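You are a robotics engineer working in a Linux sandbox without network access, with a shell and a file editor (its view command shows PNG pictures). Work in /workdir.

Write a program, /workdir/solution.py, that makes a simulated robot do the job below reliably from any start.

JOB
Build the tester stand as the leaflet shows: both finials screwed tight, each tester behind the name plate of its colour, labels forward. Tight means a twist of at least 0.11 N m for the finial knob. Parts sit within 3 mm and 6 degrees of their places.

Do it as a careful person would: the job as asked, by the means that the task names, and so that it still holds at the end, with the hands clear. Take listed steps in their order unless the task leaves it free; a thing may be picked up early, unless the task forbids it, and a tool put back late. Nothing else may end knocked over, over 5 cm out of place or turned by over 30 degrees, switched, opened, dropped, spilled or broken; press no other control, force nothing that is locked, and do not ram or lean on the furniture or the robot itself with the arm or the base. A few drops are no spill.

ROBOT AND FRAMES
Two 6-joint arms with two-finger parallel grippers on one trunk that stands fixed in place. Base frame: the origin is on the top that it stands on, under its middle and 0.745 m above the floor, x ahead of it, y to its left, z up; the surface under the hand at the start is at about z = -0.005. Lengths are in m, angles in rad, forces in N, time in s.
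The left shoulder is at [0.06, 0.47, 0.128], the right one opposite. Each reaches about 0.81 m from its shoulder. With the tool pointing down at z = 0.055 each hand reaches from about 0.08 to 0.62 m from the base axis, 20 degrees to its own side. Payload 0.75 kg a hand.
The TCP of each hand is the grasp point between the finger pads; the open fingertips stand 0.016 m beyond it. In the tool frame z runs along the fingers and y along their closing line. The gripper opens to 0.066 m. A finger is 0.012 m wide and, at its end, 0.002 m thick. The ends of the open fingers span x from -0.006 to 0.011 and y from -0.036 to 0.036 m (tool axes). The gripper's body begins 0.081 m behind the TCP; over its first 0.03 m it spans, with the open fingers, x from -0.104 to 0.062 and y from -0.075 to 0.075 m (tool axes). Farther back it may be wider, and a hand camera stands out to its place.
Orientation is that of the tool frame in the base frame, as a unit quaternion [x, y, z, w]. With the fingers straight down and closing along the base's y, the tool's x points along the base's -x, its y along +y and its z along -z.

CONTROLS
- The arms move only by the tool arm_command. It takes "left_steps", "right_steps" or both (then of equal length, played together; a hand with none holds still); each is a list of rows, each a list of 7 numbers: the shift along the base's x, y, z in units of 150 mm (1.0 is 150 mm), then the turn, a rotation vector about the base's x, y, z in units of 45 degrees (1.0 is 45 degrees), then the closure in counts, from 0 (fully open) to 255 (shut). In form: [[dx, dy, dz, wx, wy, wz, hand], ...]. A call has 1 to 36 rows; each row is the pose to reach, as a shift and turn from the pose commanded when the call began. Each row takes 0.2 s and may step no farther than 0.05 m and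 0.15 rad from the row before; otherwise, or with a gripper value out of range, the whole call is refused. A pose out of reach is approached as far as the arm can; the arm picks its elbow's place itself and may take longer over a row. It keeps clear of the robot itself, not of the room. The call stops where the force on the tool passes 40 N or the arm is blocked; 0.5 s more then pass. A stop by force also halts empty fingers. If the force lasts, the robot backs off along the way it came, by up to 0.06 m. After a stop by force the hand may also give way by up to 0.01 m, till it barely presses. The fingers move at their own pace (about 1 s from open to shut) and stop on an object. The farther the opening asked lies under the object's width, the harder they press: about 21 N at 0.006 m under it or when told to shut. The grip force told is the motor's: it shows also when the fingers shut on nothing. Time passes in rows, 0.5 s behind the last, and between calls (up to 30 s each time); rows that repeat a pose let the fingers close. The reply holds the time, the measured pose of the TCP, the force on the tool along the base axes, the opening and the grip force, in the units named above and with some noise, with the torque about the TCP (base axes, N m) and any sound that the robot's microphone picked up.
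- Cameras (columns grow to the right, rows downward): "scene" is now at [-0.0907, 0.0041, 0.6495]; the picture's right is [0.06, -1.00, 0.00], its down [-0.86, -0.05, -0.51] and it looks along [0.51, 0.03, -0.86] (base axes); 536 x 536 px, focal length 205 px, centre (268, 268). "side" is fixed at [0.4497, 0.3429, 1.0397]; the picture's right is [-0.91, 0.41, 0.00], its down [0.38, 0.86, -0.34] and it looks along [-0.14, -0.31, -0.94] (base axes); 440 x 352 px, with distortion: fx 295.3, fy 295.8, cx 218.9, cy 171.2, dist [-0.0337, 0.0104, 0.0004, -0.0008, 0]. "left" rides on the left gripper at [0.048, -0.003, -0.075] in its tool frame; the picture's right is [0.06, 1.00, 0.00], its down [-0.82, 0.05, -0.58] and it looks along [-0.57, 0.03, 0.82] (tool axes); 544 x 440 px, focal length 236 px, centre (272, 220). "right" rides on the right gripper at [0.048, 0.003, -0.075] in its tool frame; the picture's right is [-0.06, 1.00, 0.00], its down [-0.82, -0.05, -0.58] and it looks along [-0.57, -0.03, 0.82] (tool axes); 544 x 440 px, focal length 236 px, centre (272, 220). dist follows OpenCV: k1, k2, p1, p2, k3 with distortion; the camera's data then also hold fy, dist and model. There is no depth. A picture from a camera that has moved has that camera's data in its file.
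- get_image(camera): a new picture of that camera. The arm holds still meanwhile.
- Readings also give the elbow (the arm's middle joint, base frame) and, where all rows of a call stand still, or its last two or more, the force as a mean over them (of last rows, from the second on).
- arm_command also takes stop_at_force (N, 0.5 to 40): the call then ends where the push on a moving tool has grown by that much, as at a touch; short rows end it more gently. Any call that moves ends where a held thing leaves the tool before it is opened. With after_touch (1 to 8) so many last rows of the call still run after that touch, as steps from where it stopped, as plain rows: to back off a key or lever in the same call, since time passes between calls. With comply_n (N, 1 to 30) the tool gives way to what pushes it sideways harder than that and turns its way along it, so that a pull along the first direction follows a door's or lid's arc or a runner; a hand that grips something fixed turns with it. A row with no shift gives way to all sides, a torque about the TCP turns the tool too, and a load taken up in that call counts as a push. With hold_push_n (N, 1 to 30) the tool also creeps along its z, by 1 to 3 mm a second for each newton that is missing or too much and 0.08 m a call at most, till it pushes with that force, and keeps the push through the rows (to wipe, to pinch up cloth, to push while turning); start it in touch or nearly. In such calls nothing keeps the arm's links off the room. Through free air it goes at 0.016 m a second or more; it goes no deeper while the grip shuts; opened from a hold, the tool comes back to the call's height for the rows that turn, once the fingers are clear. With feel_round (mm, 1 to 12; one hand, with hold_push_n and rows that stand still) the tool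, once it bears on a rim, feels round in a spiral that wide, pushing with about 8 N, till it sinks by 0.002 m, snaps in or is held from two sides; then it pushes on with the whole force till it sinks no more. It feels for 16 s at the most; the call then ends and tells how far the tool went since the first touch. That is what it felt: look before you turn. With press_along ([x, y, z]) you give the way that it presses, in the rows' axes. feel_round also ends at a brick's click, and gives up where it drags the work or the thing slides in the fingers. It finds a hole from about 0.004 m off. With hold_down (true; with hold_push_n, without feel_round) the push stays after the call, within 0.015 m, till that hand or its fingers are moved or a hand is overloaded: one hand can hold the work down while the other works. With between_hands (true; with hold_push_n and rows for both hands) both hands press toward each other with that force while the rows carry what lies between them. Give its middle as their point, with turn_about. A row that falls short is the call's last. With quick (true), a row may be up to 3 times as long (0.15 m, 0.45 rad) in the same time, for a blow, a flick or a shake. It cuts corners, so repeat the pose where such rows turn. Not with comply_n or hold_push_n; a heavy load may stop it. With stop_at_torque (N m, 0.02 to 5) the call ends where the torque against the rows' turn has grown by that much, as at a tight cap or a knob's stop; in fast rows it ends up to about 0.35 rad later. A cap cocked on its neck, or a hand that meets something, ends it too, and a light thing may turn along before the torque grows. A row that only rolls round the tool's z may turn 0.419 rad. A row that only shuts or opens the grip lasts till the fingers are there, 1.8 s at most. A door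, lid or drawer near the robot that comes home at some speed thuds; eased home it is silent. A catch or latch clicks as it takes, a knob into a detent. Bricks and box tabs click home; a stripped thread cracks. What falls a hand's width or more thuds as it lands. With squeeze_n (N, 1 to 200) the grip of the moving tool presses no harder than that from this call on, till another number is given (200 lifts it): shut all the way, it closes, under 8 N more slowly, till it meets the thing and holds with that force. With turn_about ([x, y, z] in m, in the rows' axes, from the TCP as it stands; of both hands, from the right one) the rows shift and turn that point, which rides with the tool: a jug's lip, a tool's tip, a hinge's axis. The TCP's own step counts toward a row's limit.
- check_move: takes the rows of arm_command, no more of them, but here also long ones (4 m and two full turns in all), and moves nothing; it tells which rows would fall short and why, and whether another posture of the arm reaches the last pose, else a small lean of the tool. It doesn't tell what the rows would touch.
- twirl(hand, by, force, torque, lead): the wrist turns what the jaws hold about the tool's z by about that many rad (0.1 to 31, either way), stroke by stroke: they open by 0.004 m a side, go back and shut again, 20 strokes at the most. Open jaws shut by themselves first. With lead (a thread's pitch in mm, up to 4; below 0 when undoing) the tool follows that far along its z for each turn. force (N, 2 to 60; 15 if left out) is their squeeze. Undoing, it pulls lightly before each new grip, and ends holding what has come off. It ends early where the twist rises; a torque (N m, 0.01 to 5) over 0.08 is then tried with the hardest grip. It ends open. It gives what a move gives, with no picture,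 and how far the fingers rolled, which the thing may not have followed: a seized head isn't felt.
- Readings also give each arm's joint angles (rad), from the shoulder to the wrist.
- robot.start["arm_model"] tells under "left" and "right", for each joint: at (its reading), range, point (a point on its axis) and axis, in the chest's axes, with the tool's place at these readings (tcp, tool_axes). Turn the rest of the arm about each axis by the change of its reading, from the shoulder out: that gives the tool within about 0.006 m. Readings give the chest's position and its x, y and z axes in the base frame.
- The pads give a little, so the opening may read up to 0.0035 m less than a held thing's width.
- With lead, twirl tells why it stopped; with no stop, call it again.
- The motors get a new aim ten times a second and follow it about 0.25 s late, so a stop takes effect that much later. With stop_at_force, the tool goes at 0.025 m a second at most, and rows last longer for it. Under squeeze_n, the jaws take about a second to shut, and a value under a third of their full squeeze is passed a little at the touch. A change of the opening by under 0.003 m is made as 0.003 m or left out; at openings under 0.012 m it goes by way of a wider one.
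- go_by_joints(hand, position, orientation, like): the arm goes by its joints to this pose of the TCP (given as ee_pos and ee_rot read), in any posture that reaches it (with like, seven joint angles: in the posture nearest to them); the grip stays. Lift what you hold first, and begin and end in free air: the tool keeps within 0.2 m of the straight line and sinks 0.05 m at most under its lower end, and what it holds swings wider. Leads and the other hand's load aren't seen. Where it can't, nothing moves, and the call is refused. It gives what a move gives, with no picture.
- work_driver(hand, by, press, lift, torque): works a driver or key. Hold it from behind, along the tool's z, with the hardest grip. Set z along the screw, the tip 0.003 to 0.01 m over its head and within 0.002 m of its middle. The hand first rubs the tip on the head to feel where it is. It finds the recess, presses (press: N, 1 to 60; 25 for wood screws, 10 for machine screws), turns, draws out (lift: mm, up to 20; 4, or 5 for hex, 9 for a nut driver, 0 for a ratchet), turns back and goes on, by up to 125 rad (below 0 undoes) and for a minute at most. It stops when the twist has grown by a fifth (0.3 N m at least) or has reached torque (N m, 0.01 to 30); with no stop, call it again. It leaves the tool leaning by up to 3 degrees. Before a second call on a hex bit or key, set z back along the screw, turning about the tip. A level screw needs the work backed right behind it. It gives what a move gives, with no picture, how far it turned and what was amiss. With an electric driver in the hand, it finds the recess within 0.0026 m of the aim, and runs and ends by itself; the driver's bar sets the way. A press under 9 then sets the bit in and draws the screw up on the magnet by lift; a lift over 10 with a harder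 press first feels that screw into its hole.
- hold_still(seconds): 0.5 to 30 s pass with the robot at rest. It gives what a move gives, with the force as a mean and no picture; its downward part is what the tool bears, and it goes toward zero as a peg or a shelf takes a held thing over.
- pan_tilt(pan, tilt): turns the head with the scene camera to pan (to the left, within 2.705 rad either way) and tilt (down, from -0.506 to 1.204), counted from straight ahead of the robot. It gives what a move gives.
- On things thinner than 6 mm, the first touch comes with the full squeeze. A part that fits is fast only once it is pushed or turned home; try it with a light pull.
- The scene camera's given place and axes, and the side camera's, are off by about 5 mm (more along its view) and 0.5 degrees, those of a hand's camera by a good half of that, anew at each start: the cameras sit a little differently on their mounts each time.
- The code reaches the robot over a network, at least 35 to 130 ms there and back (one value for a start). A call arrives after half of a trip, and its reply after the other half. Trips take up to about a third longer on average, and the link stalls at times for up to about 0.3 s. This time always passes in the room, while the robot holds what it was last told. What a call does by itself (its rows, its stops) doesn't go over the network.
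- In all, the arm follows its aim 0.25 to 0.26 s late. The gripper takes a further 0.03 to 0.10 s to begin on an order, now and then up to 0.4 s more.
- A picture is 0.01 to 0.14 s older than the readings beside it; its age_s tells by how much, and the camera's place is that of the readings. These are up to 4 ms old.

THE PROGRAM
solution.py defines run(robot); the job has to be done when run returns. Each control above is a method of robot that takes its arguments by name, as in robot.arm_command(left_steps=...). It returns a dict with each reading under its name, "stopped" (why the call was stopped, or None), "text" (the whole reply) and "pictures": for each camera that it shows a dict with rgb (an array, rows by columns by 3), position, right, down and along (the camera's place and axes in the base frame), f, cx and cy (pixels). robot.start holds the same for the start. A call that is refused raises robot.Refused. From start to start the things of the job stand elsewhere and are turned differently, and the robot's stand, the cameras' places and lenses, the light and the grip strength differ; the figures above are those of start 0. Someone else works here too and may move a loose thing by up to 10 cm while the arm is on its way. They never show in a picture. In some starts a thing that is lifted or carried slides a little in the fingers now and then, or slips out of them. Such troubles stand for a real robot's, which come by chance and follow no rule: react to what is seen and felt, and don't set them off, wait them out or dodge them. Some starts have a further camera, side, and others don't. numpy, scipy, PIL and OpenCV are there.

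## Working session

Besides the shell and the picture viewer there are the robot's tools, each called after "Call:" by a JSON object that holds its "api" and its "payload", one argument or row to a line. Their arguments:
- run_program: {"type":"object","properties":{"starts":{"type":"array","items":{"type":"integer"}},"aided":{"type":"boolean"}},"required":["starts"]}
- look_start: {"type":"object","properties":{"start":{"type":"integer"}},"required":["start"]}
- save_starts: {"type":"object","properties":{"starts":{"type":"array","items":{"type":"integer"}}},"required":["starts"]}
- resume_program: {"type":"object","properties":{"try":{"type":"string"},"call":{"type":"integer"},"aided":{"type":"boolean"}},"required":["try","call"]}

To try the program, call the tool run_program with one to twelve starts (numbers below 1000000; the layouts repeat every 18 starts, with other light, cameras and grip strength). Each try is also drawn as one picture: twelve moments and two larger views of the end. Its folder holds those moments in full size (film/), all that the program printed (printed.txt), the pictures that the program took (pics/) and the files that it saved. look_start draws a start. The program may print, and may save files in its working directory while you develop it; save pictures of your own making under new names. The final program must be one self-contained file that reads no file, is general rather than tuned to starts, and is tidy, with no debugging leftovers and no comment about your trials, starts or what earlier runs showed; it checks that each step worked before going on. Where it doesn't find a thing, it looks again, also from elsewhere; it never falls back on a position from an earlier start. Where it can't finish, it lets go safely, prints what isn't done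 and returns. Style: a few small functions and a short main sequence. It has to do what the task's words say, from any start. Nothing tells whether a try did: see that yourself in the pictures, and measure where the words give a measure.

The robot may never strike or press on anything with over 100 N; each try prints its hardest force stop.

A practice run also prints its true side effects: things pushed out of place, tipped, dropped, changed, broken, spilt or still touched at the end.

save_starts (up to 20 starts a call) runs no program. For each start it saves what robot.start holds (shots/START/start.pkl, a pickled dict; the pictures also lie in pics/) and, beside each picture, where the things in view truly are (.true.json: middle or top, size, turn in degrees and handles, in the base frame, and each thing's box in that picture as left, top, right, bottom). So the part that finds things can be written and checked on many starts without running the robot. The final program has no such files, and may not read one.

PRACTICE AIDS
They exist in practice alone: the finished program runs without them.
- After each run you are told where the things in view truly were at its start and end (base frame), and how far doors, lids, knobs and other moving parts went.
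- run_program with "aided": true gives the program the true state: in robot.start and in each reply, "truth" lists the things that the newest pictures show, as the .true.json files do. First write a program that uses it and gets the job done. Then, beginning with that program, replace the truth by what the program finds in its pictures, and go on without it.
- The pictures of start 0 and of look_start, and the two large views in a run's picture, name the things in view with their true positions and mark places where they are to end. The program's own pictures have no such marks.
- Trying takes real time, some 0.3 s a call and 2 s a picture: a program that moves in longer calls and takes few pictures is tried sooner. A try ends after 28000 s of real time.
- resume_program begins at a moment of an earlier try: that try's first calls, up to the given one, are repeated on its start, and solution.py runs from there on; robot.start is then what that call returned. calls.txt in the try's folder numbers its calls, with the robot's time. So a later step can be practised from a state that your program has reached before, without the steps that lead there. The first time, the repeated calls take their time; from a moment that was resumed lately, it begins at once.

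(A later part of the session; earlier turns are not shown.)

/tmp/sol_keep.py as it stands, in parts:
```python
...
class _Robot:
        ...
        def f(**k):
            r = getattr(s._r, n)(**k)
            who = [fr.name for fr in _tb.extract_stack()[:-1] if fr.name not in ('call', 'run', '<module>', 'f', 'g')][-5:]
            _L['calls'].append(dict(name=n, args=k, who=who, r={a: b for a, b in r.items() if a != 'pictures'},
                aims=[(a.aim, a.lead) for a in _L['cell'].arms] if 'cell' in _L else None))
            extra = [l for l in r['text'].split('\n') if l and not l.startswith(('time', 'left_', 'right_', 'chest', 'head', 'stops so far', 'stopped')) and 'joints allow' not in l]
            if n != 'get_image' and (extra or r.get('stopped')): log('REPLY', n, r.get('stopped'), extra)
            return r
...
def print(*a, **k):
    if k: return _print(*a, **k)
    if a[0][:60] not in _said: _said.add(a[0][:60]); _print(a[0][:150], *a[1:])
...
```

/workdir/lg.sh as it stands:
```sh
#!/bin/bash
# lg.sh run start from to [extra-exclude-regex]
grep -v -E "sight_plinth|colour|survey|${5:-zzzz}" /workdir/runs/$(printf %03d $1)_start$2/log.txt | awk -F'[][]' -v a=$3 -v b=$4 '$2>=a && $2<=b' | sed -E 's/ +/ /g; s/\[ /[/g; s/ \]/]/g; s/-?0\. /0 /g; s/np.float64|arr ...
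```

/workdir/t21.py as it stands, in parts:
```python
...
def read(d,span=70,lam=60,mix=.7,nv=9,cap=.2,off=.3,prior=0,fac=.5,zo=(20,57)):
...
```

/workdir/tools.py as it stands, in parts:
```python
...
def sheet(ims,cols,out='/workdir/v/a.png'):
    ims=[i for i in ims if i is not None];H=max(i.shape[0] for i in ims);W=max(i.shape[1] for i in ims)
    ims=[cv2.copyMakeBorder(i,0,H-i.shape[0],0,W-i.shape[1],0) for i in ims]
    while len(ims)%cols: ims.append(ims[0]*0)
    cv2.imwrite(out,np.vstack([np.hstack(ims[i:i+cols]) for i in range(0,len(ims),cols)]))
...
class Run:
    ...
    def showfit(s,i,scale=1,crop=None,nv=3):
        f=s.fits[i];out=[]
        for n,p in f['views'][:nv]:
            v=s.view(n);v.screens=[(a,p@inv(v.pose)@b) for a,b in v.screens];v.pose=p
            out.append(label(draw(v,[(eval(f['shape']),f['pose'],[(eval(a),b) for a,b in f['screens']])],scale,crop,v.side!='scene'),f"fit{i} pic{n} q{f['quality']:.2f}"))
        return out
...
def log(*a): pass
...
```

Call:
{"api": "run_program", "payload": {
  "starts": [86,87,88,89,90,91,99,102]
}}

```text
start 86: the program ran to its end; ended at 2374 s after 1154 calls; force stops 0; side effects: none; picture: runs/034_start86/film.png
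truly, at the start (base frame, m): display plinth middle [0.373, -0.003, 0.008], turned 6.0 degrees; riser middle [0.373, 0.297, 0.024], turned 91.0 degrees; display post middle [0.453, -0.192, 0.094], turned -88.0 degrees; display post middle [0.457, -0.342, 0.094], turned -88.0 degrees; header card middle [0.463, 0.27, 0.032], turned -88.0 degrees; name plate middle [0.318, 0.193, 0.01], turned -88.0 degrees; tester middle [0.317, -0.311, 0.05], turned -53.0 degrees; name plate middle [0.252, 0.223, 0.01], turned -88.0 degrees; tester middle [0.378, -0.194, 0.05], turned -63.0 degrees; name plate middle [0.314, 0.337, 0.01], turned -88.0 degrees; tester middle [0.383, -0.344, 0.05], turned -78.0 degrees; name plate middle [0.25, 0.303, 0.01], turned -88.0 degrees; tester middle [0.369, -0.262, 0.05], turned 55.0 degrees; name plate middle [0.316, 0.265, 0.01], turned -88.0 degrees; tester middle [0.314, -0.231, 0.05], turned -103.0 degrees; blotter cup middle [0.547, -0.253, 0.007], turned -84.0 degrees
truly, at the end (base frame, m): display plinth middle [0.213, 0.04, 0.008], turned 8.0 degrees; riser middle [0.209, 0.065, 0.035], turned 8.0 degrees; display post middle [0.315, 0.124, 0.096], turned 6.0 degrees; display post middle [0.092, 0.094, 0.096], turned 7.0 degrees; header card middle [0.203, 0.109, 0.149], turned 8.0 degrees; name plate middle [0.148, -0.042, 0.028], turned 7.0 degrees; tester middle [0.144, -0.006, 0.052], turned 8.0 degrees; name plate middle [0.222, -0.032, 0.028], turned 8.0 degrees; tester middle [0.218, 0.004, 0.052], turned 7.0 degrees; tester middle [0.292, 0.014, 0.052], turned 7.0 degrees; name plate middle [0.148, 0.037, 0.057], turned 8.0 degrees; tester middle [0.145, 0.065, 0.081], turned 5.0 degrees; tester middle [0.271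, 0.082, 0.081], turned 6.0 degrees; blotter cup middle [0.209, 0.074, 0.084], turned -18.0 degrees; finial knob middle [0.092, 0.094, 0.198], turned -47.0 degrees; finial knob middle [0.315, 0.124, 0.198], turned -79.0 degrees
Trouble: the finial of the right post is not where it should be.
The stand is built.

start 87: the program ran to its end; ended at 562 s after 239 calls; force stops 1, the hardest at 42 N; side effects: none; picture: runs/034_start87/film.png
truly, at the start (base frame, m): display plinth middle [0.298, 0.049, 0.015], turned 166.0 degrees; riser middle [0.375, 0.316, 0.031], turned -96.0 degrees; display post middle [0.417, -0.175, 0.101], turned -91.0 degrees; display post middle [0.416, -0.325, 0.101], turned -91.0 degrees; header card middle [0.447, 0.309, 0.039], turned -96.0 degrees; name plate middle [0.293, 0.253, 0.017], turned -96.0 degrees; tester middle [0.276, -0.288, 0.057], turned -56.0 degrees; name plate middle [0.232, 0.292, 0.017], turned -96.0 degrees; tester middle [0.342, -0.174, 0.057], turned -66.0 degrees; name plate middle [0.308, 0.396, 0.017], turned -96.0 degrees; tester middle [0.341, -0.324, 0.057], turned -81.0 degrees; name plate middle [0.24, 0.371, 0.017], turned -96.0 degrees; tester middle [0.341, -0.249, 0.057], turned -121.0 degrees; name plate middle [0.301, 0.324, 0.017], turned -96.0 degrees; tester middle [0.277, -0.208, 0.057], turned -106.0 degrees; blotter cup middle [0.446, -0.082, 0.014], turned -47.0 degrees
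truly, at the end (base frame, m): display plinth middle [0.229, 0.041, 0.015], turned 157.0 degrees; riser middle [0.375, 0.316, 0.031], turned -96.0 degrees; display post middle [0.417, -0.175, 0.101], turned -91.0 degrees; display post middle [0.416, -0.325, 0.101], turned -91.0 degrees; header card middle [0.447, 0.309, 0.039], turned -96.0 degrees; name plate middle [0.293, 0.253, 0.017], turned -96.0 degrees; tester middle [0.276, -0.288, 0.057], turned -56.0 degrees; name plate middle [0.232, 0.292, 0.017], turned -96.0 degrees; tester middle [0.342, -0.174, 0.057], turned -66.0 degrees; name plate middle [0.308, 0.396, 0.017], turned -96.0 degrees; tester middle [0.341, -0.324, 0.057], turned -81.0 degrees; name plate middle [0.24, 0.371, 0.017], turned -96.0 degrees; tester middle [0.341, -0.249, 0.057], turned -121.0 degrees; name plate middle [0.301, 0.324, 0.017], turned -96.0 degrees; tester middle [0.277, -0.208, 0.057], turned -106.0 degrees; blotter cup middle [0.446, -0.082, 0.014], turned -47.0 degrees
Trouble: the left arm did not get there (stopped in row 1 (left hand): the force on the tool passed its limit at 42 N (the readings are from after the
Trouble: the left arm did not get there (stopped in row 20 (left hand): the held thing left the tool; the commanded pose is now the measured one).
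Trouble: the left arm did not get there (stopped in row 8 (left hand): the held thing left the tool; the commanded pose is now the measured one).
Trouble: the left arm did not get there (stopped in row 14 (left hand): the held thing left the tool; the commanded pose is now the measured one).
DEV SKIPS riser
CRASH _Enough()

start 88: the program ran to its end; ended at 2168 s after 1069 calls; force stops 0; side effects: none; picture: runs/034_start88/film.png
truly, at the start (base frame, m): display plinth middle [0.305, 0.036, 0.014], turned -88.0 degrees; riser middle [0.376, 0.351, 0.03], turned -95.0 degrees; display post middle [0.455, -0.187, 0.101], turned -95.0 degrees; display post middle [0.441, -0.337, 0.101], turned -95.0 degrees; header card middle [0.468, 0.327, 0.038], turned -89.0 degrees; name plate middle [0.322, 0.252, 0.016], turned -89.0 degrees; tester middle [0.305, -0.288, 0.056], turned -60.0 degrees; name plate middle [0.257, 0.283, 0.016], turned -89.0 degrees; tester middle [0.375, -0.172, 0.056], turned -61.0 degrees; name plate middle [0.32, 0.396, 0.016], turned -89.0 degrees; tester middle [0.366, -0.329, 0.056], turned -85.0 degrees; name plate middle [0.255, 0.363, 0.016], turned -89.0 degrees; tester middle [0.373, -0.255, 0.056], turned -125.0 degrees; name plate middle [0.321, 0.324, 0.016], turned -89.0 degrees; tester middle [0.312, -0.209, 0.056], turned -110.0 degrees; blotter cup middle [0.461, -0.086, 0.013], turned -5.0 degrees
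truly, at the end (base frame, m): display plinth middle [0.214, 0.049, 0.014], turned -108.0 degrees; riser middle [0.238, 0.041, 0.041], turned -108.0 degrees; display post middle [0.315, 0.135, 0.103], turned -109.0 degrees; display post middle [0.247, -0.079, 0.103], turned 72.0 degrees; header card middle [0.281, 0.028, 0.155], turned -108.0 degrees; name plate middle [0.168, 0.142, 0.034], turned -108.0 degrees; tester middle [0.201, 0.132, 0.058], turned -108.0 degrees; name plate middle [0.146, 0.07, 0.034], turned -107.0 degrees; tester middle [0.18, 0.06, 0.058], turned -107.0 degrees; name plate middle [0.123, 0.0, 0.034], turned -108.0 degrees; tester middle [0.156, -0.011, 0.058], turned -107.0 degrees; name plate middle [0.239, 0.109, 0.063], turned -108.0 degrees; tester middle [0.266, 0.101, 0.087], turned -108.0 degrees; name plate middle [0.201, -0.014, 0.063], turned -108.0 degrees; tester middle [0.227, -0.022, 0.087], turned -109.0 degrees; blotter cup middle [0.246, 0.04, 0.09], turned -125.0 degrees
The stand is built.

start 89: the program ran to its end; ended at 1883 s after 951 calls; force stops 0; side effects: none; picture: runs/034_start89/film.png
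truly, at the start (base frame, m): display plinth middle [0.33, 0.005, 0.009], turned -87.0 degrees; riser middle [0.377, 0.292, 0.025], turned -87.0 degrees; display post middle [0.468, -0.206, 0.095], turned -94.0 degrees; display post middle [0.458, -0.356, 0.095], turned -94.0 degrees; header card middle [0.449, 0.296, 0.033], turned -87.0 degrees; name plate middle [0.306, 0.216, 0.011], turned -87.0 degrees; tester middle [0.321, -0.311, 0.051], turned -59.0 degrees; name plate middle [0.24, 0.245, 0.011], turned -87.0 degrees; tester middle [0.393, -0.201, 0.051], turned -69.0 degrees; name plate middle [0.298, 0.36, 0.011], turned -87.0 degrees; tester middle [0.383, -0.351, 0.051], turned -84.0 degrees; name plate middle [0.235, 0.324, 0.011], turned -87.0 degrees; tester middle [0.388, -0.276, 0.051], turned -124.0 degrees; name plate middle [0.302, 0.288, 0.011], turned -87.0 degrees; tester middle [0.328, -0.241, 0.051], turned 39.0 degrees; blotter cup middle [0.483, -0.263, 0.054], turned -145.0 degrees
truly, at the end (base frame, m): display plinth middle [0.218, -0.004, 0.009], turned -85.0 degrees; riser middle [0.243, -0.002, 0.036], turned -85.0 degrees; display post middle [0.297, -0.11, 0.097], turned 94.0 degrees; display post middle [0.278, 0.113, 0.097], turned 95.0 degrees; header card middle [0.287, 0.001, 0.15], turned -85.0 degrees; name plate middle [0.14, 0.064, 0.029], turned -85.0 degrees; tester middle [0.175, 0.067, 0.053], turned -86.0 degrees; name plate middle [0.146, -0.011, 0.029], turned -85.0 degrees; tester middle [0.181, -0.007, 0.053], turned -85.0 degrees; name plate middle [0.152, -0.085, 0.029], turned -85.0 degrees; tester middle [0.187, -0.082, 0.053], turned -86.0 degrees; name plate middle [0.219, 0.059, 0.058], turned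 -85.0 degrees; tester middle [0.246, 0.062, 0.082], turned -85.0 degrees; name plate middle [0.229, -0.068, 0.058], turned -85.0 degrees; tester middle [0.257, -0.065, 0.082], turned -83.0 degrees; blotter cup middle [0.252, -0.001, 0.085], turned 147.0 degrees
The stand is built.

start 90: the program ran to its end; ended at 1991 s after 1007 calls; force stops 0; side effects: none; picture: runs/034_start90/film.png
truly, at the start (base frame, m): display plinth middle [0.223, 0.002, 0.014], turned 82.0 degrees; riser middle [0.313, 0.385, 0.03], turned -102.0 degrees; display post middle [0.394, -0.207, 0.1], turned -93.0 degrees; display post middle [0.387, -0.357, 0.1], turned -93.0 degrees; header card middle [0.397, 0.286, 0.038], turned -90.0 degrees; name plate middle [0.25, 0.214, 0.016], turned -90.0 degrees; tester middle [0.249, -0.316, 0.056], turned -58.0 degrees; name plate middle [0.185, 0.246, 0.016], turned -90.0 degrees; tester middle [0.319, -0.204, 0.056], turned -68.0 degrees; name plate middle [0.251, 0.358, 0.016], turned -90.0 degrees; tester middle [0.312, -0.354, 0.056], turned -83.0 degrees; name plate middle [0.186, 0.326, 0.016], turned -90.0 degrees; tester middle [0.326, -0.262, 0.056], turned -8.0 degrees; name plate middle [0.25, 0.286, 0.016], turned -90.0 degrees; tester middle [0.253, -0.236, 0.056], turned -108.0 degrees; blotter cup middle [0.477, -0.317, 0.013], turned 87.0 degrees
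truly, at the end (base frame, m): display plinth middle [0.223, 0.002, 0.014], turned 82.0 degrees; riser middle [0.198, 0.006, 0.041], turned 82.0 degrees; display post middle [0.139, -0.099, 0.102], turned 82.0 degrees; display post middle [0.169, 0.123, 0.102], turned 81.0 degrees; header card middle [0.154, 0.011, 0.155], turned 83.0 degrees; name plate middle [0.285, -0.081, 0.034], turned 82.0 degrees; tester middle [0.25, -0.077, 0.058], turned 81.0 degrees; name plate middle [0.294, -0.007, 0.034], turned 82.0 degrees; tester middle [0.261, -0.003, 0.058], turned 82.0 degrees; name plate middle [0.305, 0.066, 0.034], turned 82.0 degrees; tester middle [0.27, 0.072, 0.058], turned 80.0 degrees; tester middle [0.182, -0.056, 0.087], turned 80.0 degrees; tester middle [0.199, 0.07, 0.087], turned 81.0 degrees; blotter cup middle [0.191, 0.008, 0.09], turned -34.0 degrees; finial knob middle [0.169, 0.123, 0.204], turned 23.0 degrees; finial knob middle [0.139, -0.099, 0.204], turned -155.0 degrees
The stand is built.

start 91: the program ran to its end; ended at 2417 s after 1269 calls; force stops 0; side effects: none; picture: runs/034_start91/film.png
truly, at the start (base frame, m): display plinth middle [0.344, -0.106, 0.015], turned -88.0 degrees; riser middle [0.372, 0.178, 0.031], turned -92.0 degrees; display post middle [0.427, -0.319, 0.101], turned -95.0 degrees; display post middle [0.414, -0.468, 0.101], turned -95.0 degrees; header card middle [0.444, 0.175, 0.039], turned -92.0 degrees; name plate middle [0.295, 0.108, 0.017], turned -92.0 degrees; tester middle [0.294, -0.414, 0.057], turned 174.0 degrees; name plate middle [0.231, 0.143, 0.017], turned -92.0 degrees; tester middle [0.34, -0.297, 0.057], turned 92.0 degrees; name plate middle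 [0.3, 0.252, 0.017], turned -92.0 degrees; tester middle [0.339, -0.461, 0.057], turned -85.0 degrees; name plate middle [0.234, 0.223, 0.017], turned -92.0 degrees; tester middle [0.346, -0.386, 0.057], turned -125.0 degrees; name plate middle [0.297, 0.18, 0.017], turned -92.0 degrees; tester middle [0.283, -0.323, 0.057], turned -38.0 degrees; blotter cup middle [0.416, -0.414, 0.06], turned 144.0 degrees
truly, at the end (base frame, m): display plinth middle [0.167, -0.078, 0.015], turned -88.0 degrees; riser middle [0.192, -0.077, 0.042], turned -88.0 degrees; display post middle [0.233, 0.036, 0.103], turned 91.0 degrees; display post middle [0.24, -0.188, 0.103], turned -89.0 degrees; header card middle [0.237, -0.076, 0.156], turned -88.0 degrees; name plate middle [0.093, -0.006, 0.035], turned -89.0 degrees; tester middle [0.128, -0.004, 0.059], turned -88.0 degrees; name plate middle [0.095, -0.081, 0.035], turned -88.0 degrees; tester middle [0.13, -0.079, 0.059], turned -89.0 degrees; name plate middle [0.097, -0.155, 0.035], turned -88.0 degrees; tester middle [0.132, -0.154, 0.059], turned -88.0 degrees; name plate middle [0.171, -0.013, 0.064], turned -88.0 degrees; tester middle [0.199, -0.012, 0.088], turned -86.0 degrees; name plate middle [0.174, -0.142, 0.064], turned -88.0 degrees; tester middle [0.201, -0.14, 0.088], turned -87.0 degrees; blotter cup middle [0.2, -0.076, 0.091], turned -123.0 degrees
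The stand is built.

start 99: the program ran to its end; ended at 2263 s after 1153 calls; force stops 0; side effects: none; picture: runs/034_start99/film.png
truly, at the start (base frame, m): display plinth middle [0.279, -0.041, 0.012], turned -79.0 degrees; riser middle [0.321, 0.256, 0.028], turned -88.0 degrees; display post middle [0.461, -0.232, 0.098], turned -87.0 degrees; display post middle [0.469, -0.382, 0.098], turned -87.0 degrees; header card middle [0.393, 0.258, 0.036], turned -88.0 degrees; name plate middle [0.248, 0.181, 0.014], turned -88.0 degrees; tester middle [0.344, -0.374, 0.054], turned -85.0 degrees; name plate middle [0.182, 0.212, 0.014], turned -88.0 degrees; tester middle [0.372, -0.241, 0.054], turned 66.0 degrees; name plate middle [0.244, 0.325, 0.014], turned -88.0 degrees; tester middle [0.394, -0.386, 0.054], turned -77.0 degrees; name plate middle [0.18, 0.292, 0.014], turned -88.0 degrees; tester middle [0.39, -0.311, 0.054], turned -117.0 degrees; name plate middle [0.246, 0.253, 0.014], turned -88.0 degrees; tester middle [0.323, -0.275, 0.054], turned -102.0 degrees; blotter cup middle [0.435, -0.488, 0.011], turned 8.0 degrees
truly, at the end (base frame, m): display plinth middle [0.211, -0.015, 0.012], turned -85.0 degrees; riser middle [0.237, -0.012, 0.039], turned -85.0 degrees; display post middle [0.272, 0.103, 0.1], turned -86.0 degrees; display post middle [0.291, -0.121, 0.1], turned -85.0 degrees; header card middle [0.281, -0.008, 0.153], turned -85.0 degrees; name plate middle [0.133, 0.053, 0.032], turned -85.0 degrees; tester middle [0.168, 0.057, 0.056], turned -85.0 degrees; name plate middle [0.14, -0.021, 0.032], turned -85.0 degrees; tester middle [0.174, -0.018, 0.056], turned -85.0 degrees; name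 plate middle [0.146, -0.095, 0.032], turned -85.0 degrees; tester middle [0.181, -0.092, 0.056], turned -85.0 degrees; name plate middle [0.212, 0.049, 0.061], turned -85.0 degrees; tester middle [0.239, 0.052, 0.085], turned -86.0 degrees; name plate middle [0.223, -0.077, 0.061], turned -85.0 degrees; tester middle [0.251, -0.075, 0.085], turned -85.0 degrees; blotter cup middle [0.244, -0.011, 0.088], turned -157.0 degrees
The stand is built.

start 102: the program ran to its end; ended at 2057 s after 1035 calls; force stops 0; side effects: none; picture: runs/034_start102/film.png
truly, at the start (base frame, m): display plinth middle [0.284, -0.019, 0.007], turned 20.0 degrees; riser middle [0.321, 0.294, 0.023], turned -78.0 degrees; display post middle [0.436, -0.226, 0.094], turned -86.0 degrees; display post middle [0.447, -0.376, 0.094], turned -86.0 degrees; header card middle [0.392, 0.309, 0.031], turned -78.0 degrees; name plate middle [0.264, 0.208, 0.009], turned -78.0 degrees; tester middle [0.305, -0.352, 0.049], turned -51.0 degrees; name plate middle [0.193, 0.225, 0.009], turned -78.0 degrees; tester middle [0.378, -0.214, 0.049], turned 156.0 degrees; name plate middle [0.233, 0.348, 0.009], turned -78.0 degrees; tester middle [0.372, -0.382, 0.049], turned -76.0 degrees; name plate middle [0.176, 0.303, 0.009], turned -78.0 degrees; tester middle [0.367, -0.307, 0.049], turned -116.0 degrees; name plate middle [0.248, 0.278, 0.009], turned -78.0 degrees; tester middle [0.299, -0.272, 0.049], turned -101.0 degrees; blotter cup middle [0.325, -0.487, 0.006], turned -176.0 degrees
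truly, at the end (base frame, m): display plinth middle [0.226, -0.019, 0.007], turned 58.0 degrees; riser middle [0.204, -0.006, 0.034], turned 58.0 degrees; display post middle [0.107, -0.077, 0.096], turned 57.0 degrees; display post middle [0.226, 0.113, 0.096], turned 57.0 degrees; header card middle [0.166, 0.018, 0.148], turned 58.0 degrees; name plate middle [0.247, -0.122, 0.027], turned 58.0 degrees; tester middle [0.218, -0.102, 0.051], turned 57.0 degrees; name plate middle [0.287, -0.057, 0.027], turned 58.0 degrees; tester middle [0.258, -0.039, 0.051], turned 58.0 degrees; name plate middle [0.326, 0.005, 0.027], turned 58.0 degrees; tester middle [0.297, 0.025, 0.051], turned 57.0 degrees; name plate middle [0.187, -0.069, 0.056], turned 58.0 degrees; tester middle [0.164, -0.055, 0.08], turned 58.0 degrees; name plate middle [0.255, 0.038, 0.056], turned 58.0 degrees; tester middle [0.231, 0.053, 0.08], turned 57.0 degrees; blotter cup middle [0.198, -0.001, 0.083], turned 101.0 degrees
The stand is built.
```

```bash
cd /workdir && W=420 ./lg.sh 34 87 50 300 "fit |label|colour|hover" | head -70; cat t33.py
```

```text
[54] calibration [0.2 0.2 0.3 0.3 0.3 0.2 0.3 0.2 0.2 0.2 0.3 0.2 0.3 0.2 0.2 0.1 0.1 0.2 0.2]
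[59] INSPECTED blotter cup True
[64] INSPECTED finial of the left post True
[64] SURVEY missing [] finials [(([174., -102., 18.]), (-1.0)), (([230., -355., 13.]), (1.0))]
[64] plinth slide [-72. -8. 0 0 0 -41.98] 35 484
[64] plan plinth 2 3 0.05
[64] move left ((0, -12.5, 28), -10, 18, 180) 0.03 0.05 [229.41 40.54 -2.18] 1.0
[75] at grip [0.81 1.21 4.22 -0.45 0.02 0.22]
[76] REPLY arm_command stopped in row 1 (left hand): the force on the tool passed its limit at 42 N  []
[76] TROUBLE the left arm did not get there (stopped in row 1 (left hand): the force on the tool passed its limit at 42 N ) ['assemble', 'draw_near', 'grasp', 'set_fingers', 'command']
[116] STOCK lost []
[116] STOCK missing []
[116] plinth slide [0 -36. 0 0 0 -35.98] 33 379
[116] plan plinth 2 3 0.05
[116] move left ((0, -12.5, 28), -10, 18, 0) 0.03 0.05 [230.43 39.77 -2.02] 1.0
[125] at grip [0.85 0.18 0.42 0.14 -0.37 0.06]
[126] gripped plinth 20.5 [1.25 0.47 0.13 0.14 -0.26 0.17]
[128] slid [4.56 2.35 -0.16 0 0 5.61] -1.3 19.5 [-5.0, 8.9, 1.5]
[130] slid [6.44 2.03 -0.16 0 0 10.78] -1.7 22.0 [-2.6, 10.9, 0.6]
[131] REPLY arm_command stopped in row 20 (left hand): the held thing left the tool; the commanded pose is now the measured one []
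[131] TROUBLE the left arm did not get there (stopped in row 20 (left hand): the held thing left the tool; the commanded pose is now the measured one) ['assemble', 'draw_near', 'slide', 'follow', 'command']
[170] STOCK lost []
[170] STOCK missing []
[170] plinth slide [0 0 0 0 0 -35.98] 32 224
[170] plan plinth 4 4 0.05
[170] move left ((0, -12.5, 28), -10, 18, 0) 0.03 0.05 [228.9 39.12 -1.96] 1.0
[178] at grip [0.12 0.04 0.72 -0.21 0.33 0.04]
[179] gripped plinth 20.0 [0.69 1.05 0.29 -0.01 0.2 0.29]
[181] slid [1.61 0.04 -0.22 0 0 6.96] -0.3 19.5 [0.2, -6.0, -3.7]
[183] slid [3.89 -0.27 -0.22 0 0 9.58] -0.1 22.2 [1.6, -6.9, -5.1]
[184] REPLY arm_command stopped in row 8 (left hand): the held thing left the tool; the commanded pose is now the measured one []
[184] TROUBLE the left arm did not get there (stopped in row 8 (left hand): the held thing left the tool; the commanded pose is now the measured one) ['assemble', 'draw_near', 'slide', 'follow', 'command']
[221] STOCK lost []
[221] STOCK missing []
[221] plinth slide [0 0 0 0 0 -23.99] 30 149
[221] plan plinth 4 3 0.05
[221] move left ((0, -12.5, 28), -10, 18, 0) 0.03 0.05 [232.03 39.4 -2.15] 1.0
[230] at grip [0.67 -0.09 -0.67 0.08 0.01 0.33]
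[231] gripped plinth 20.0 [0.67 0.68 -0.64 0.13 0.36 0.68]
[233] slid [0.97 -0.21 -0.03 0 0 6.93] -0.4 19.5 [0.6, -5.6, -5.8]
[235] slid [2.66 -0.27 -0.03 0 0 8.84] -0.2 22.2 [2.0, -6.3, -5.3]
[236] REPLY arm_command stopped in row 14 (left hand): the held thing left the tool; the commanded pose is now the measured one []
[236] TROUBLE the left arm did not get there (stopped in row 14 (left hand): the held thing left the tool; the commanded pose is now the measured one) ['assemble', 'draw_near', 'slide', 'follow', 'command']
[239] TROUBLE skip riser
[239] Traceback (most recent call last):
[239] END cpu 168 wall 839 sim 562 pics 87
# t33.py run start arm from to [ref]: per call tool pose (true), width, force, torque
from tools import *
r=Run(*sys.argv[1:3]);s=sys.argv[3];K=r.links[s=='right'];ref=None
for n in range(int(sys.argv[4]),int(sys.argv[5])+1):
    c=r.calls[n-1]
    if s+'_steps' not in c['args']: continue
    q=K.read_joints(eepose(c['r'],s));P=K.true_pose(q);R=c['r']
    if ref is None: ref=P[:3,3];print('ref',ref)
    print(n,'/'.join(w[:9] for w in c['who'][-4:-1]),(P[:3,3]-ref).round(1),(P[:2,2]*57.3).round(1),'q6 %.2f w %.1f'%(q[5],R[s+'_gripper_width']*1000),R[s+'_contact_force'],R[s+'_ft_torque'][2],(R['stopped'] or '')[30:60])
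```

View /workdir/runs/034_start87/film.png

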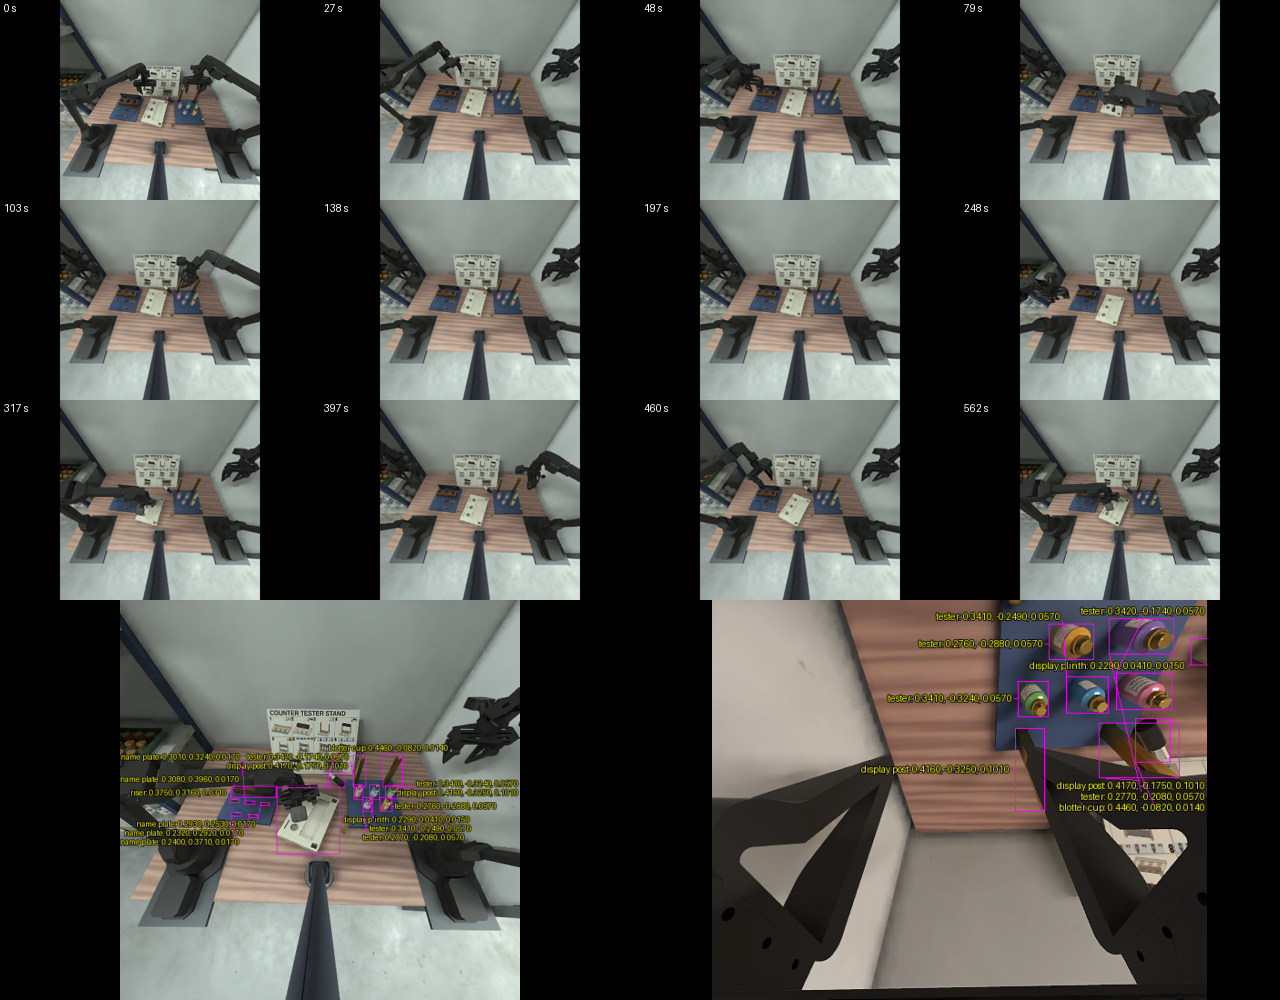

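```bash
cd /workdir && W=130 ./lg.sh 34 87 65 76 "label|colour"; python3 t33.py 34 87 left 65 80;  python3 t33.py 34 87 left 178 186; for f in runs/03[014]_start*/log.txt; do echo $f | cut -c6-16; grep -E "plinth slide|gripped plinth|slid " $f | sed -E 's/ +/ /g; s/\[ /[/g; s/ \]/]/g' | python3 -c "
import sys,re
o=''
for l in sys.stdin:
    x=re.findall(r'-?\d+\.?\d*',l)
    if 'slide' in l: o+=' | %s,%s,%.0f:'%(x[1],x[2],float(x[6]))
    elif 'gripped' in l: o+=' w'+x[1]
    else: o+=' %.0f/%s'%(float(x[6]),x[8])
print(o)"; done | paste - - | cut -c1-190
```

```text
[66] fit 224 refit PLINTH q 0.84 n 283 [0.76 0.14 -0.43 0 0 -0.]
[75] at grip [0.81 1.21 4.22 -0.45 0.02 0.22]
[76] REPLY arm_command stopped in row 1 (left hand): the force on the tool passed its limit at 42 N  []
[76] TROUBLE the left arm did not get there (stopped in row 1 (left hand): the force on the tool passed its limit at 42 N ) ['asse
ref [309.02  60.36  90.6 ]
65 grasp/travel/follow [0. 0. 0.] [-9.5  2.7] q6 -0.71 w 66.0 [-4.5, 7.9, -1.1] -0.1 
67 approach/slide/follow [  0.7  -2.4 -21.1] [-9.8  2.5] q6 -0.70 w 34.0 [0.8, -1.0, 2.3] 0.04 
68 approach/slide/follow [  0.   -0.1 -34.5] [-9.6  2.6] q6 -0.69 w 34.0 [0.2, -1.2, 2.4] 0.05 
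69 approach/slide/follow [ -0.1   0.1 -43.8] [-9.8  2.8] q6 -0.69 w 34.0 [-1.0, 2.4, 1.1] 0.08 
70 approach/slide/follow [ -0.9   1.1 -46.1] [-9.9  2.9] q6 -0.69 w 34.0 [1.2, -0.3, 3.6] 0.03 
71 approach/slide/follow [ -0.7   1.6 -47. ] [-10.2   2.6] q6 -0.69 w 34.5 [1.4, -0.7, 11.7] 0.08 
72 approach/slide/follow [ -0.9   1.4 -46.9] [-10.2   2.1] q6 -0.68 w 35.0 [-2.4, 5.6, 13.6] 0.17 
73 approach/slide/follow [ -0.9   1.5 -47. ] [-9.9  2.1] q6 -0.68 w 35.2 [-0.8, 4.6, 19.7] 0.02 
74 approach/slide/follow [ -1.    1.3 -46.9] [-9.7  1.7] q6 -0.68 w 35.5 [-2.7, 8.2, 24.8] 0.08 
75 approach/slide/follow [ -0.8   1.1 -47.2] [-9.7  1.8] q6 -0.68 w 36.2 [-11.8, 23.1, 26.4] 0.13 
76 draw_near/grasp/set_finge [  1.6   5.7 -47.2] [-9.7  2.9] q6 -0.69 w 23.8 [0.4, 0.5, -0.2] 0.04 the force on the tool passed i
77 clear_han/let_go/set_finge [  2.1   6.1 -47.3] [-9.6  3. ] q6 -0.69 w 39.8 [0.7, -0.3, 0.8] -0.06 
78 let_go/slide/follow [6.9 4.2 3.8] [-9.8  3.4] q6 -0.70 w 39.8 [-0.5, -1.1, -4.3] -0.1 
79 clear_han/let_go/set_finge [8.6 4.1 6.3] [-9.3  3.2] q6 -0.70 w 65.8 [1.6, -2.0, -2.5] -0.11 
80 look_at/travel/follow [ 17.4 126.9 161.8] [ -6.1 -18.9] q6 1.25 w 65.8 [5.0, -4.8, 3.0] 0.03 
ref [229.64  52.27  39.83]
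178 approach/slide/follow [0. 0. 0.] [ 9.3 -2.9] q6 2.10 w 33.8 [-1.1, -0.8, 2.1] 0.08 
179 draw_near/grasp/set_finge [ 0.6  1.  -0.4] [ 9.4 -2.6] q6 2.10 w 20.0 [-1.3, 0.7, 2.5] 0.2 
180 draw_near/slide/follow [-0.3  1.3 -0.2] [ 8.1 -4.2] q6 2.30 w 19.5 [0.2, -6.0, -3.7] 0.54 
182 draw_near/slide/follow [ 2.   2.7 -0. ] [ 6.1 -7.2] q6 2.74 w 22.2 [1.6, -6.9, -5.1] 0.58 
184 draw_near/slide/follow [7.4 3.6 6.2] [ 6.5 -7.8] q6 2.03 w 0.0 [-0.7, 2.1, 0.1] 0.11 the held thing left the tool; 
185 clear_han/let_go/set_finge [7.5 2.9 6.7] [ 6.6 -8. ] q6 2.03 w 16.0 [-0.7, -0.4, 1.0] 0.04 
186 let_go/slide/follow [ 4.9  6.8 60.4] [ 6.6 -7.9] q6 2.05 w 16.0 [0.8, -0.9, -3.7] 0.03 
030_start70	 | -88.,12.,-18: w19.4 2/18.6 3/19.2 2/19.7 -2/19.7
030_start71	 | -104.,-12.,0: w19.6 -1/18.5 -2/18.9 -1/18.9 -0/18.5
030_start72	
030_start73	 | -176.,24.,0: w19.8 -1/18.7 -1/18.7 -0/18.7 0/18.7 0/18.7 -0/18.7 1/18.7
030_start74	 | -128.,12.,6: w19.2 0/18.7 2/18.7 1/19.0 -0/18.7 -0/18.7
030_start75	 | -120.,-4.,30: w19.8 -2/19.0 1/19.4 2/19.4 2/19.0 2/18.6
030_start76	 | -128.,-20.,-24: w19.8 3/18.7 4/19.5 2/20.3 -1/20.3 -1/20.3
030_start77	 | -128.,0.,0: w19.8 0/18.9 -4/18.9 -0/18.9 1/18.9 1/18.9 | 16.,0.,-6: w20.1 -1/18.6 -0/18.6
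031_start78	 | -64.,20.,-48: w19.8 9/19.4 10/22.6 7/26.0 3/25.2 -1/24.0
031_start79	 | -144.,8.,0: w18.9 -1/18.7 -2/18.9 -0/18.9 0/18.9 0/18.9 0/18.7
031_start80	 | -120.,-12.,0: w20.2 0/18.7 1/18.7 1/18.7 -1/18.7 -1/18.7
031_start81	 | -64.,28.,-6: w19.1 -0/18.7 -0/18.7 -0/18.7
031_start82	 | -144.,-16.,60: w19.9 -3/18.8 -3/19.3 -2/19.7 -0/20.2 2/20.4 2/20.2 | 72.,24.,24: w20.2 -4/19.0 -5/21.0 -2/23.0 3/23.0
031_start83	 | -120.,-4.,-6: w19.8 1/18.7 3/18.7 2/19.1 -1/19.4 -1/19.1
031_start84	 | -56.,0.,36: w19.4 -9/19.4 -12/23.8 -4/25.6 6/24.2
031_start85	 | -64.,24.,0: w20.0 0/18.7 2/18.7 1/18.7
034_start10	 | -56.,0.,36: w19.7 -8/19.4 -7/21.8 -7/25.2 2/25.2
034_start86	 | -160.,40.,0: w20.2 -2/18.7 -4/19.0 -2/19.4 -0/19.7 2/19.7 2/19.6
034_start87	 | -72.,-8.,-42: | 0.,-36.,-36: w20.5 6/19.5 11/22.0 | 0.,0.,-36: w20.0 7/19.5 10/22.2 | 0.,0.,-24: w20.0 7/19.5 9/22.2
034_start88	 | -88.,12.,-18: w19.4 2/18.7 3/19.1 2/19.6 -1/19.6
034_start89	 | -104.,-12.,0: w18.5 -1/18.5 -2/18.9 -1/18.9 2/18.5
034_start90	
034_start91	 | -176.,24.,0: w20.1 -1/18.9 -1/18.9 -0/18.9 0/18.9 1/18.7 0/18.7 0/18.7
034_start99	 | -64.,28.,-6: w19.4 -0/18.7 -0/18.7 -0/18.7
```

```bash
cd /workdir && cat > t73.py <<'E'
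from tools import *
r=Run(34,87)
F=[i for i,f in enumerate(r.fits) if f['who']=='refit' and len(f['views'])==1]
sheet([r.showfit(i)[0] for i in F[:6]],3)
# quality of the close plinth check before a grip, all runs
for d in sorted(glob.glob('runs/03[014]_start*')):
    L=open(d+'/log.txt').read().split('\n')
    print(d[-2:],[L[j].split(' q ')[1][:10] for i,l in enumerate(L) if 'plan plinth' in l for j in range(i,i+4) if 'refit' in L[j]],end='; ')
E
python3 t73.py
```

```text
70 ['0.85 n 287']; 71 ['0.87 n 277']; 72 []; 73 ['0.88 n 292']; 74 ['0.89 n 288']; 75 ['0.87 n 283']; 76 ['0.88 n 279']; 77 ['0.89 n 274', '0.86 n 285']; 78 ['0.86 n 280']; 79 ['0.86 n 279']; 80 ['0.86 n 290']; 81 ['0.86 n 276']; 82 ['0.87 n 277', '0.86 n 284']; 83 ['0.88 n 288']; 84 ['0.85 n 287']; 85 ['0.88 n 274']; 02 ['0.87 n 293']; 86 ['0.84 n 273']; 87 ['0.84 n 283', '0.81 n 274', '0.82 n 282', '0.80 n 281']; 88 ['0.88 n 284']; 89 ['0.88 n 274']; 90 []; 91 ['0.88 n 278']; 99 ['0.86 n 280']; 
```

View /workdir/v/a.png

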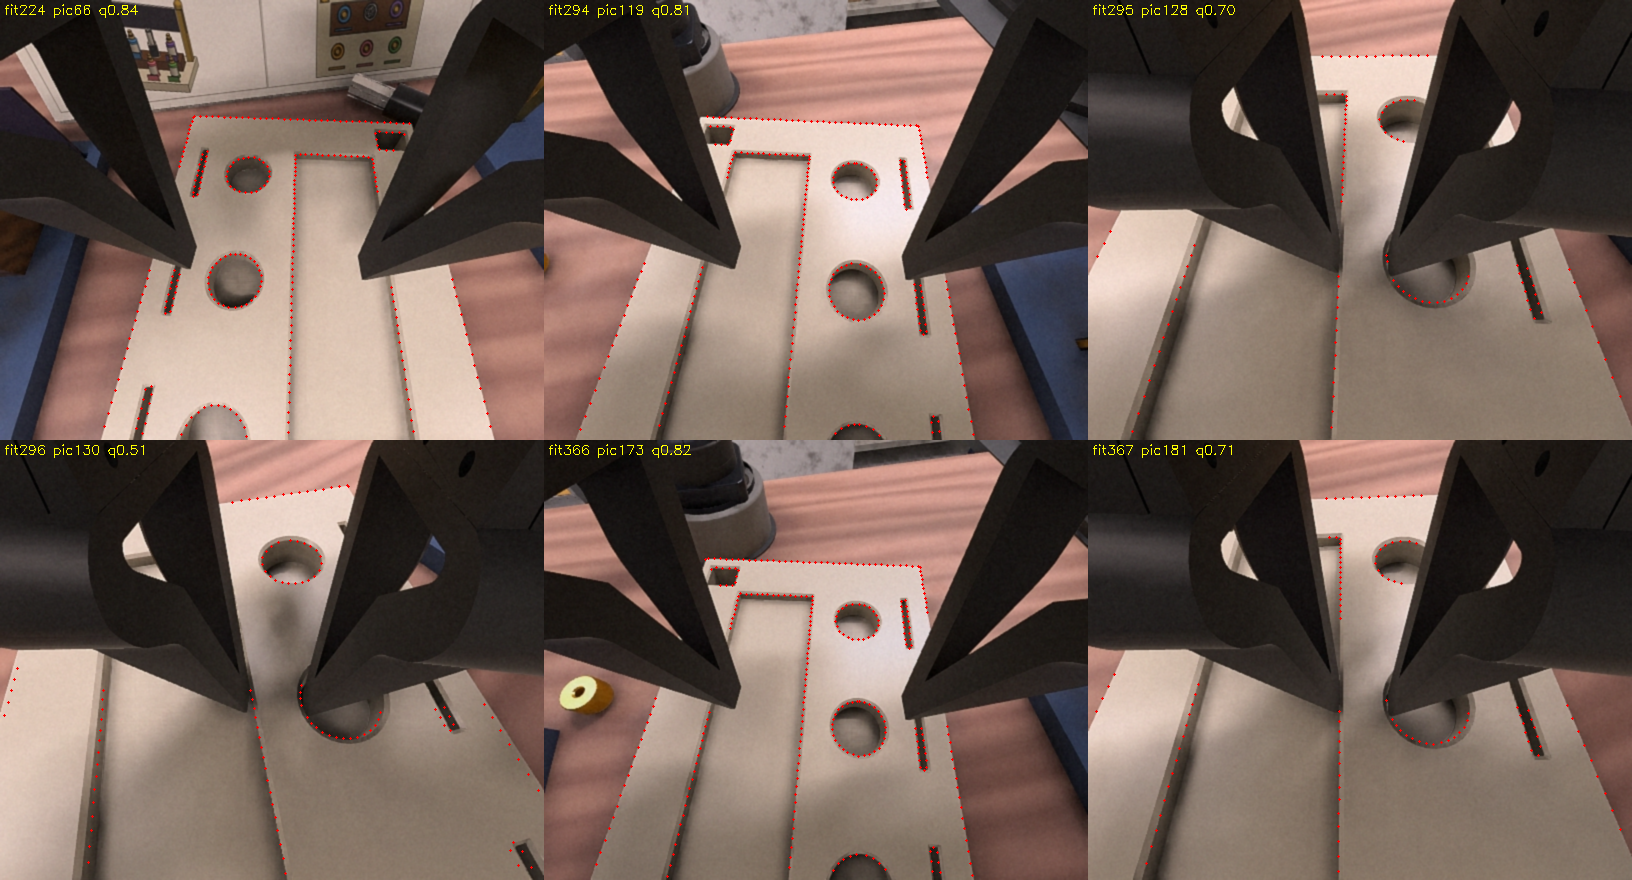

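```bash
cd /workdir && cat > t74.py <<'E'
from tools import *
Z=[]
for d in sorted(glob.glob('runs/03[014]_start*')):
    r=Run(d[5:8],d.split('start')[1])
    for i,c in enumerate(r.calls):
        if 'approach' in c['who']:
            s='left' if 'left_steps' in c['args'] else 'right';z=c['r'][s+'_contact_force'][2];Z.append(z)
            if z>10: print(r.k,i+1,c['who'][0],z,end=' | ')
print();print(len(Z),np.percentile(Z,[50,90,99,99.7]))
E
python3 t74.py
```

```text
81 701 insert 11.8 | 81 702 insert 10.5 | 81 703 insert 10.1 | 81 715 insert 13.6 | 81 716 insert 11.9 | 81 842 grasp 10.5 | 81 843 grasp 12.8 | 81 844 grasp 16.3 | 83 928 insert 14.7 | 83 929 insert 16.1 | 83 930 insert 19.3 | 84 624 grasp 11.3 | 84 625 grasp 18.8 | 84 694 grasp 12.6 | 84 695 grasp 14.6 | 84 696 grasp 18.2 | 87 71 grasp 11.7 | 87 72 grasp 13.6 | 87 73 grasp 19.7 | 87 74 grasp 24.8 | 87 75 grasp 26.4 | 
7064 [2.1  3.1  4.8  9.45]
```

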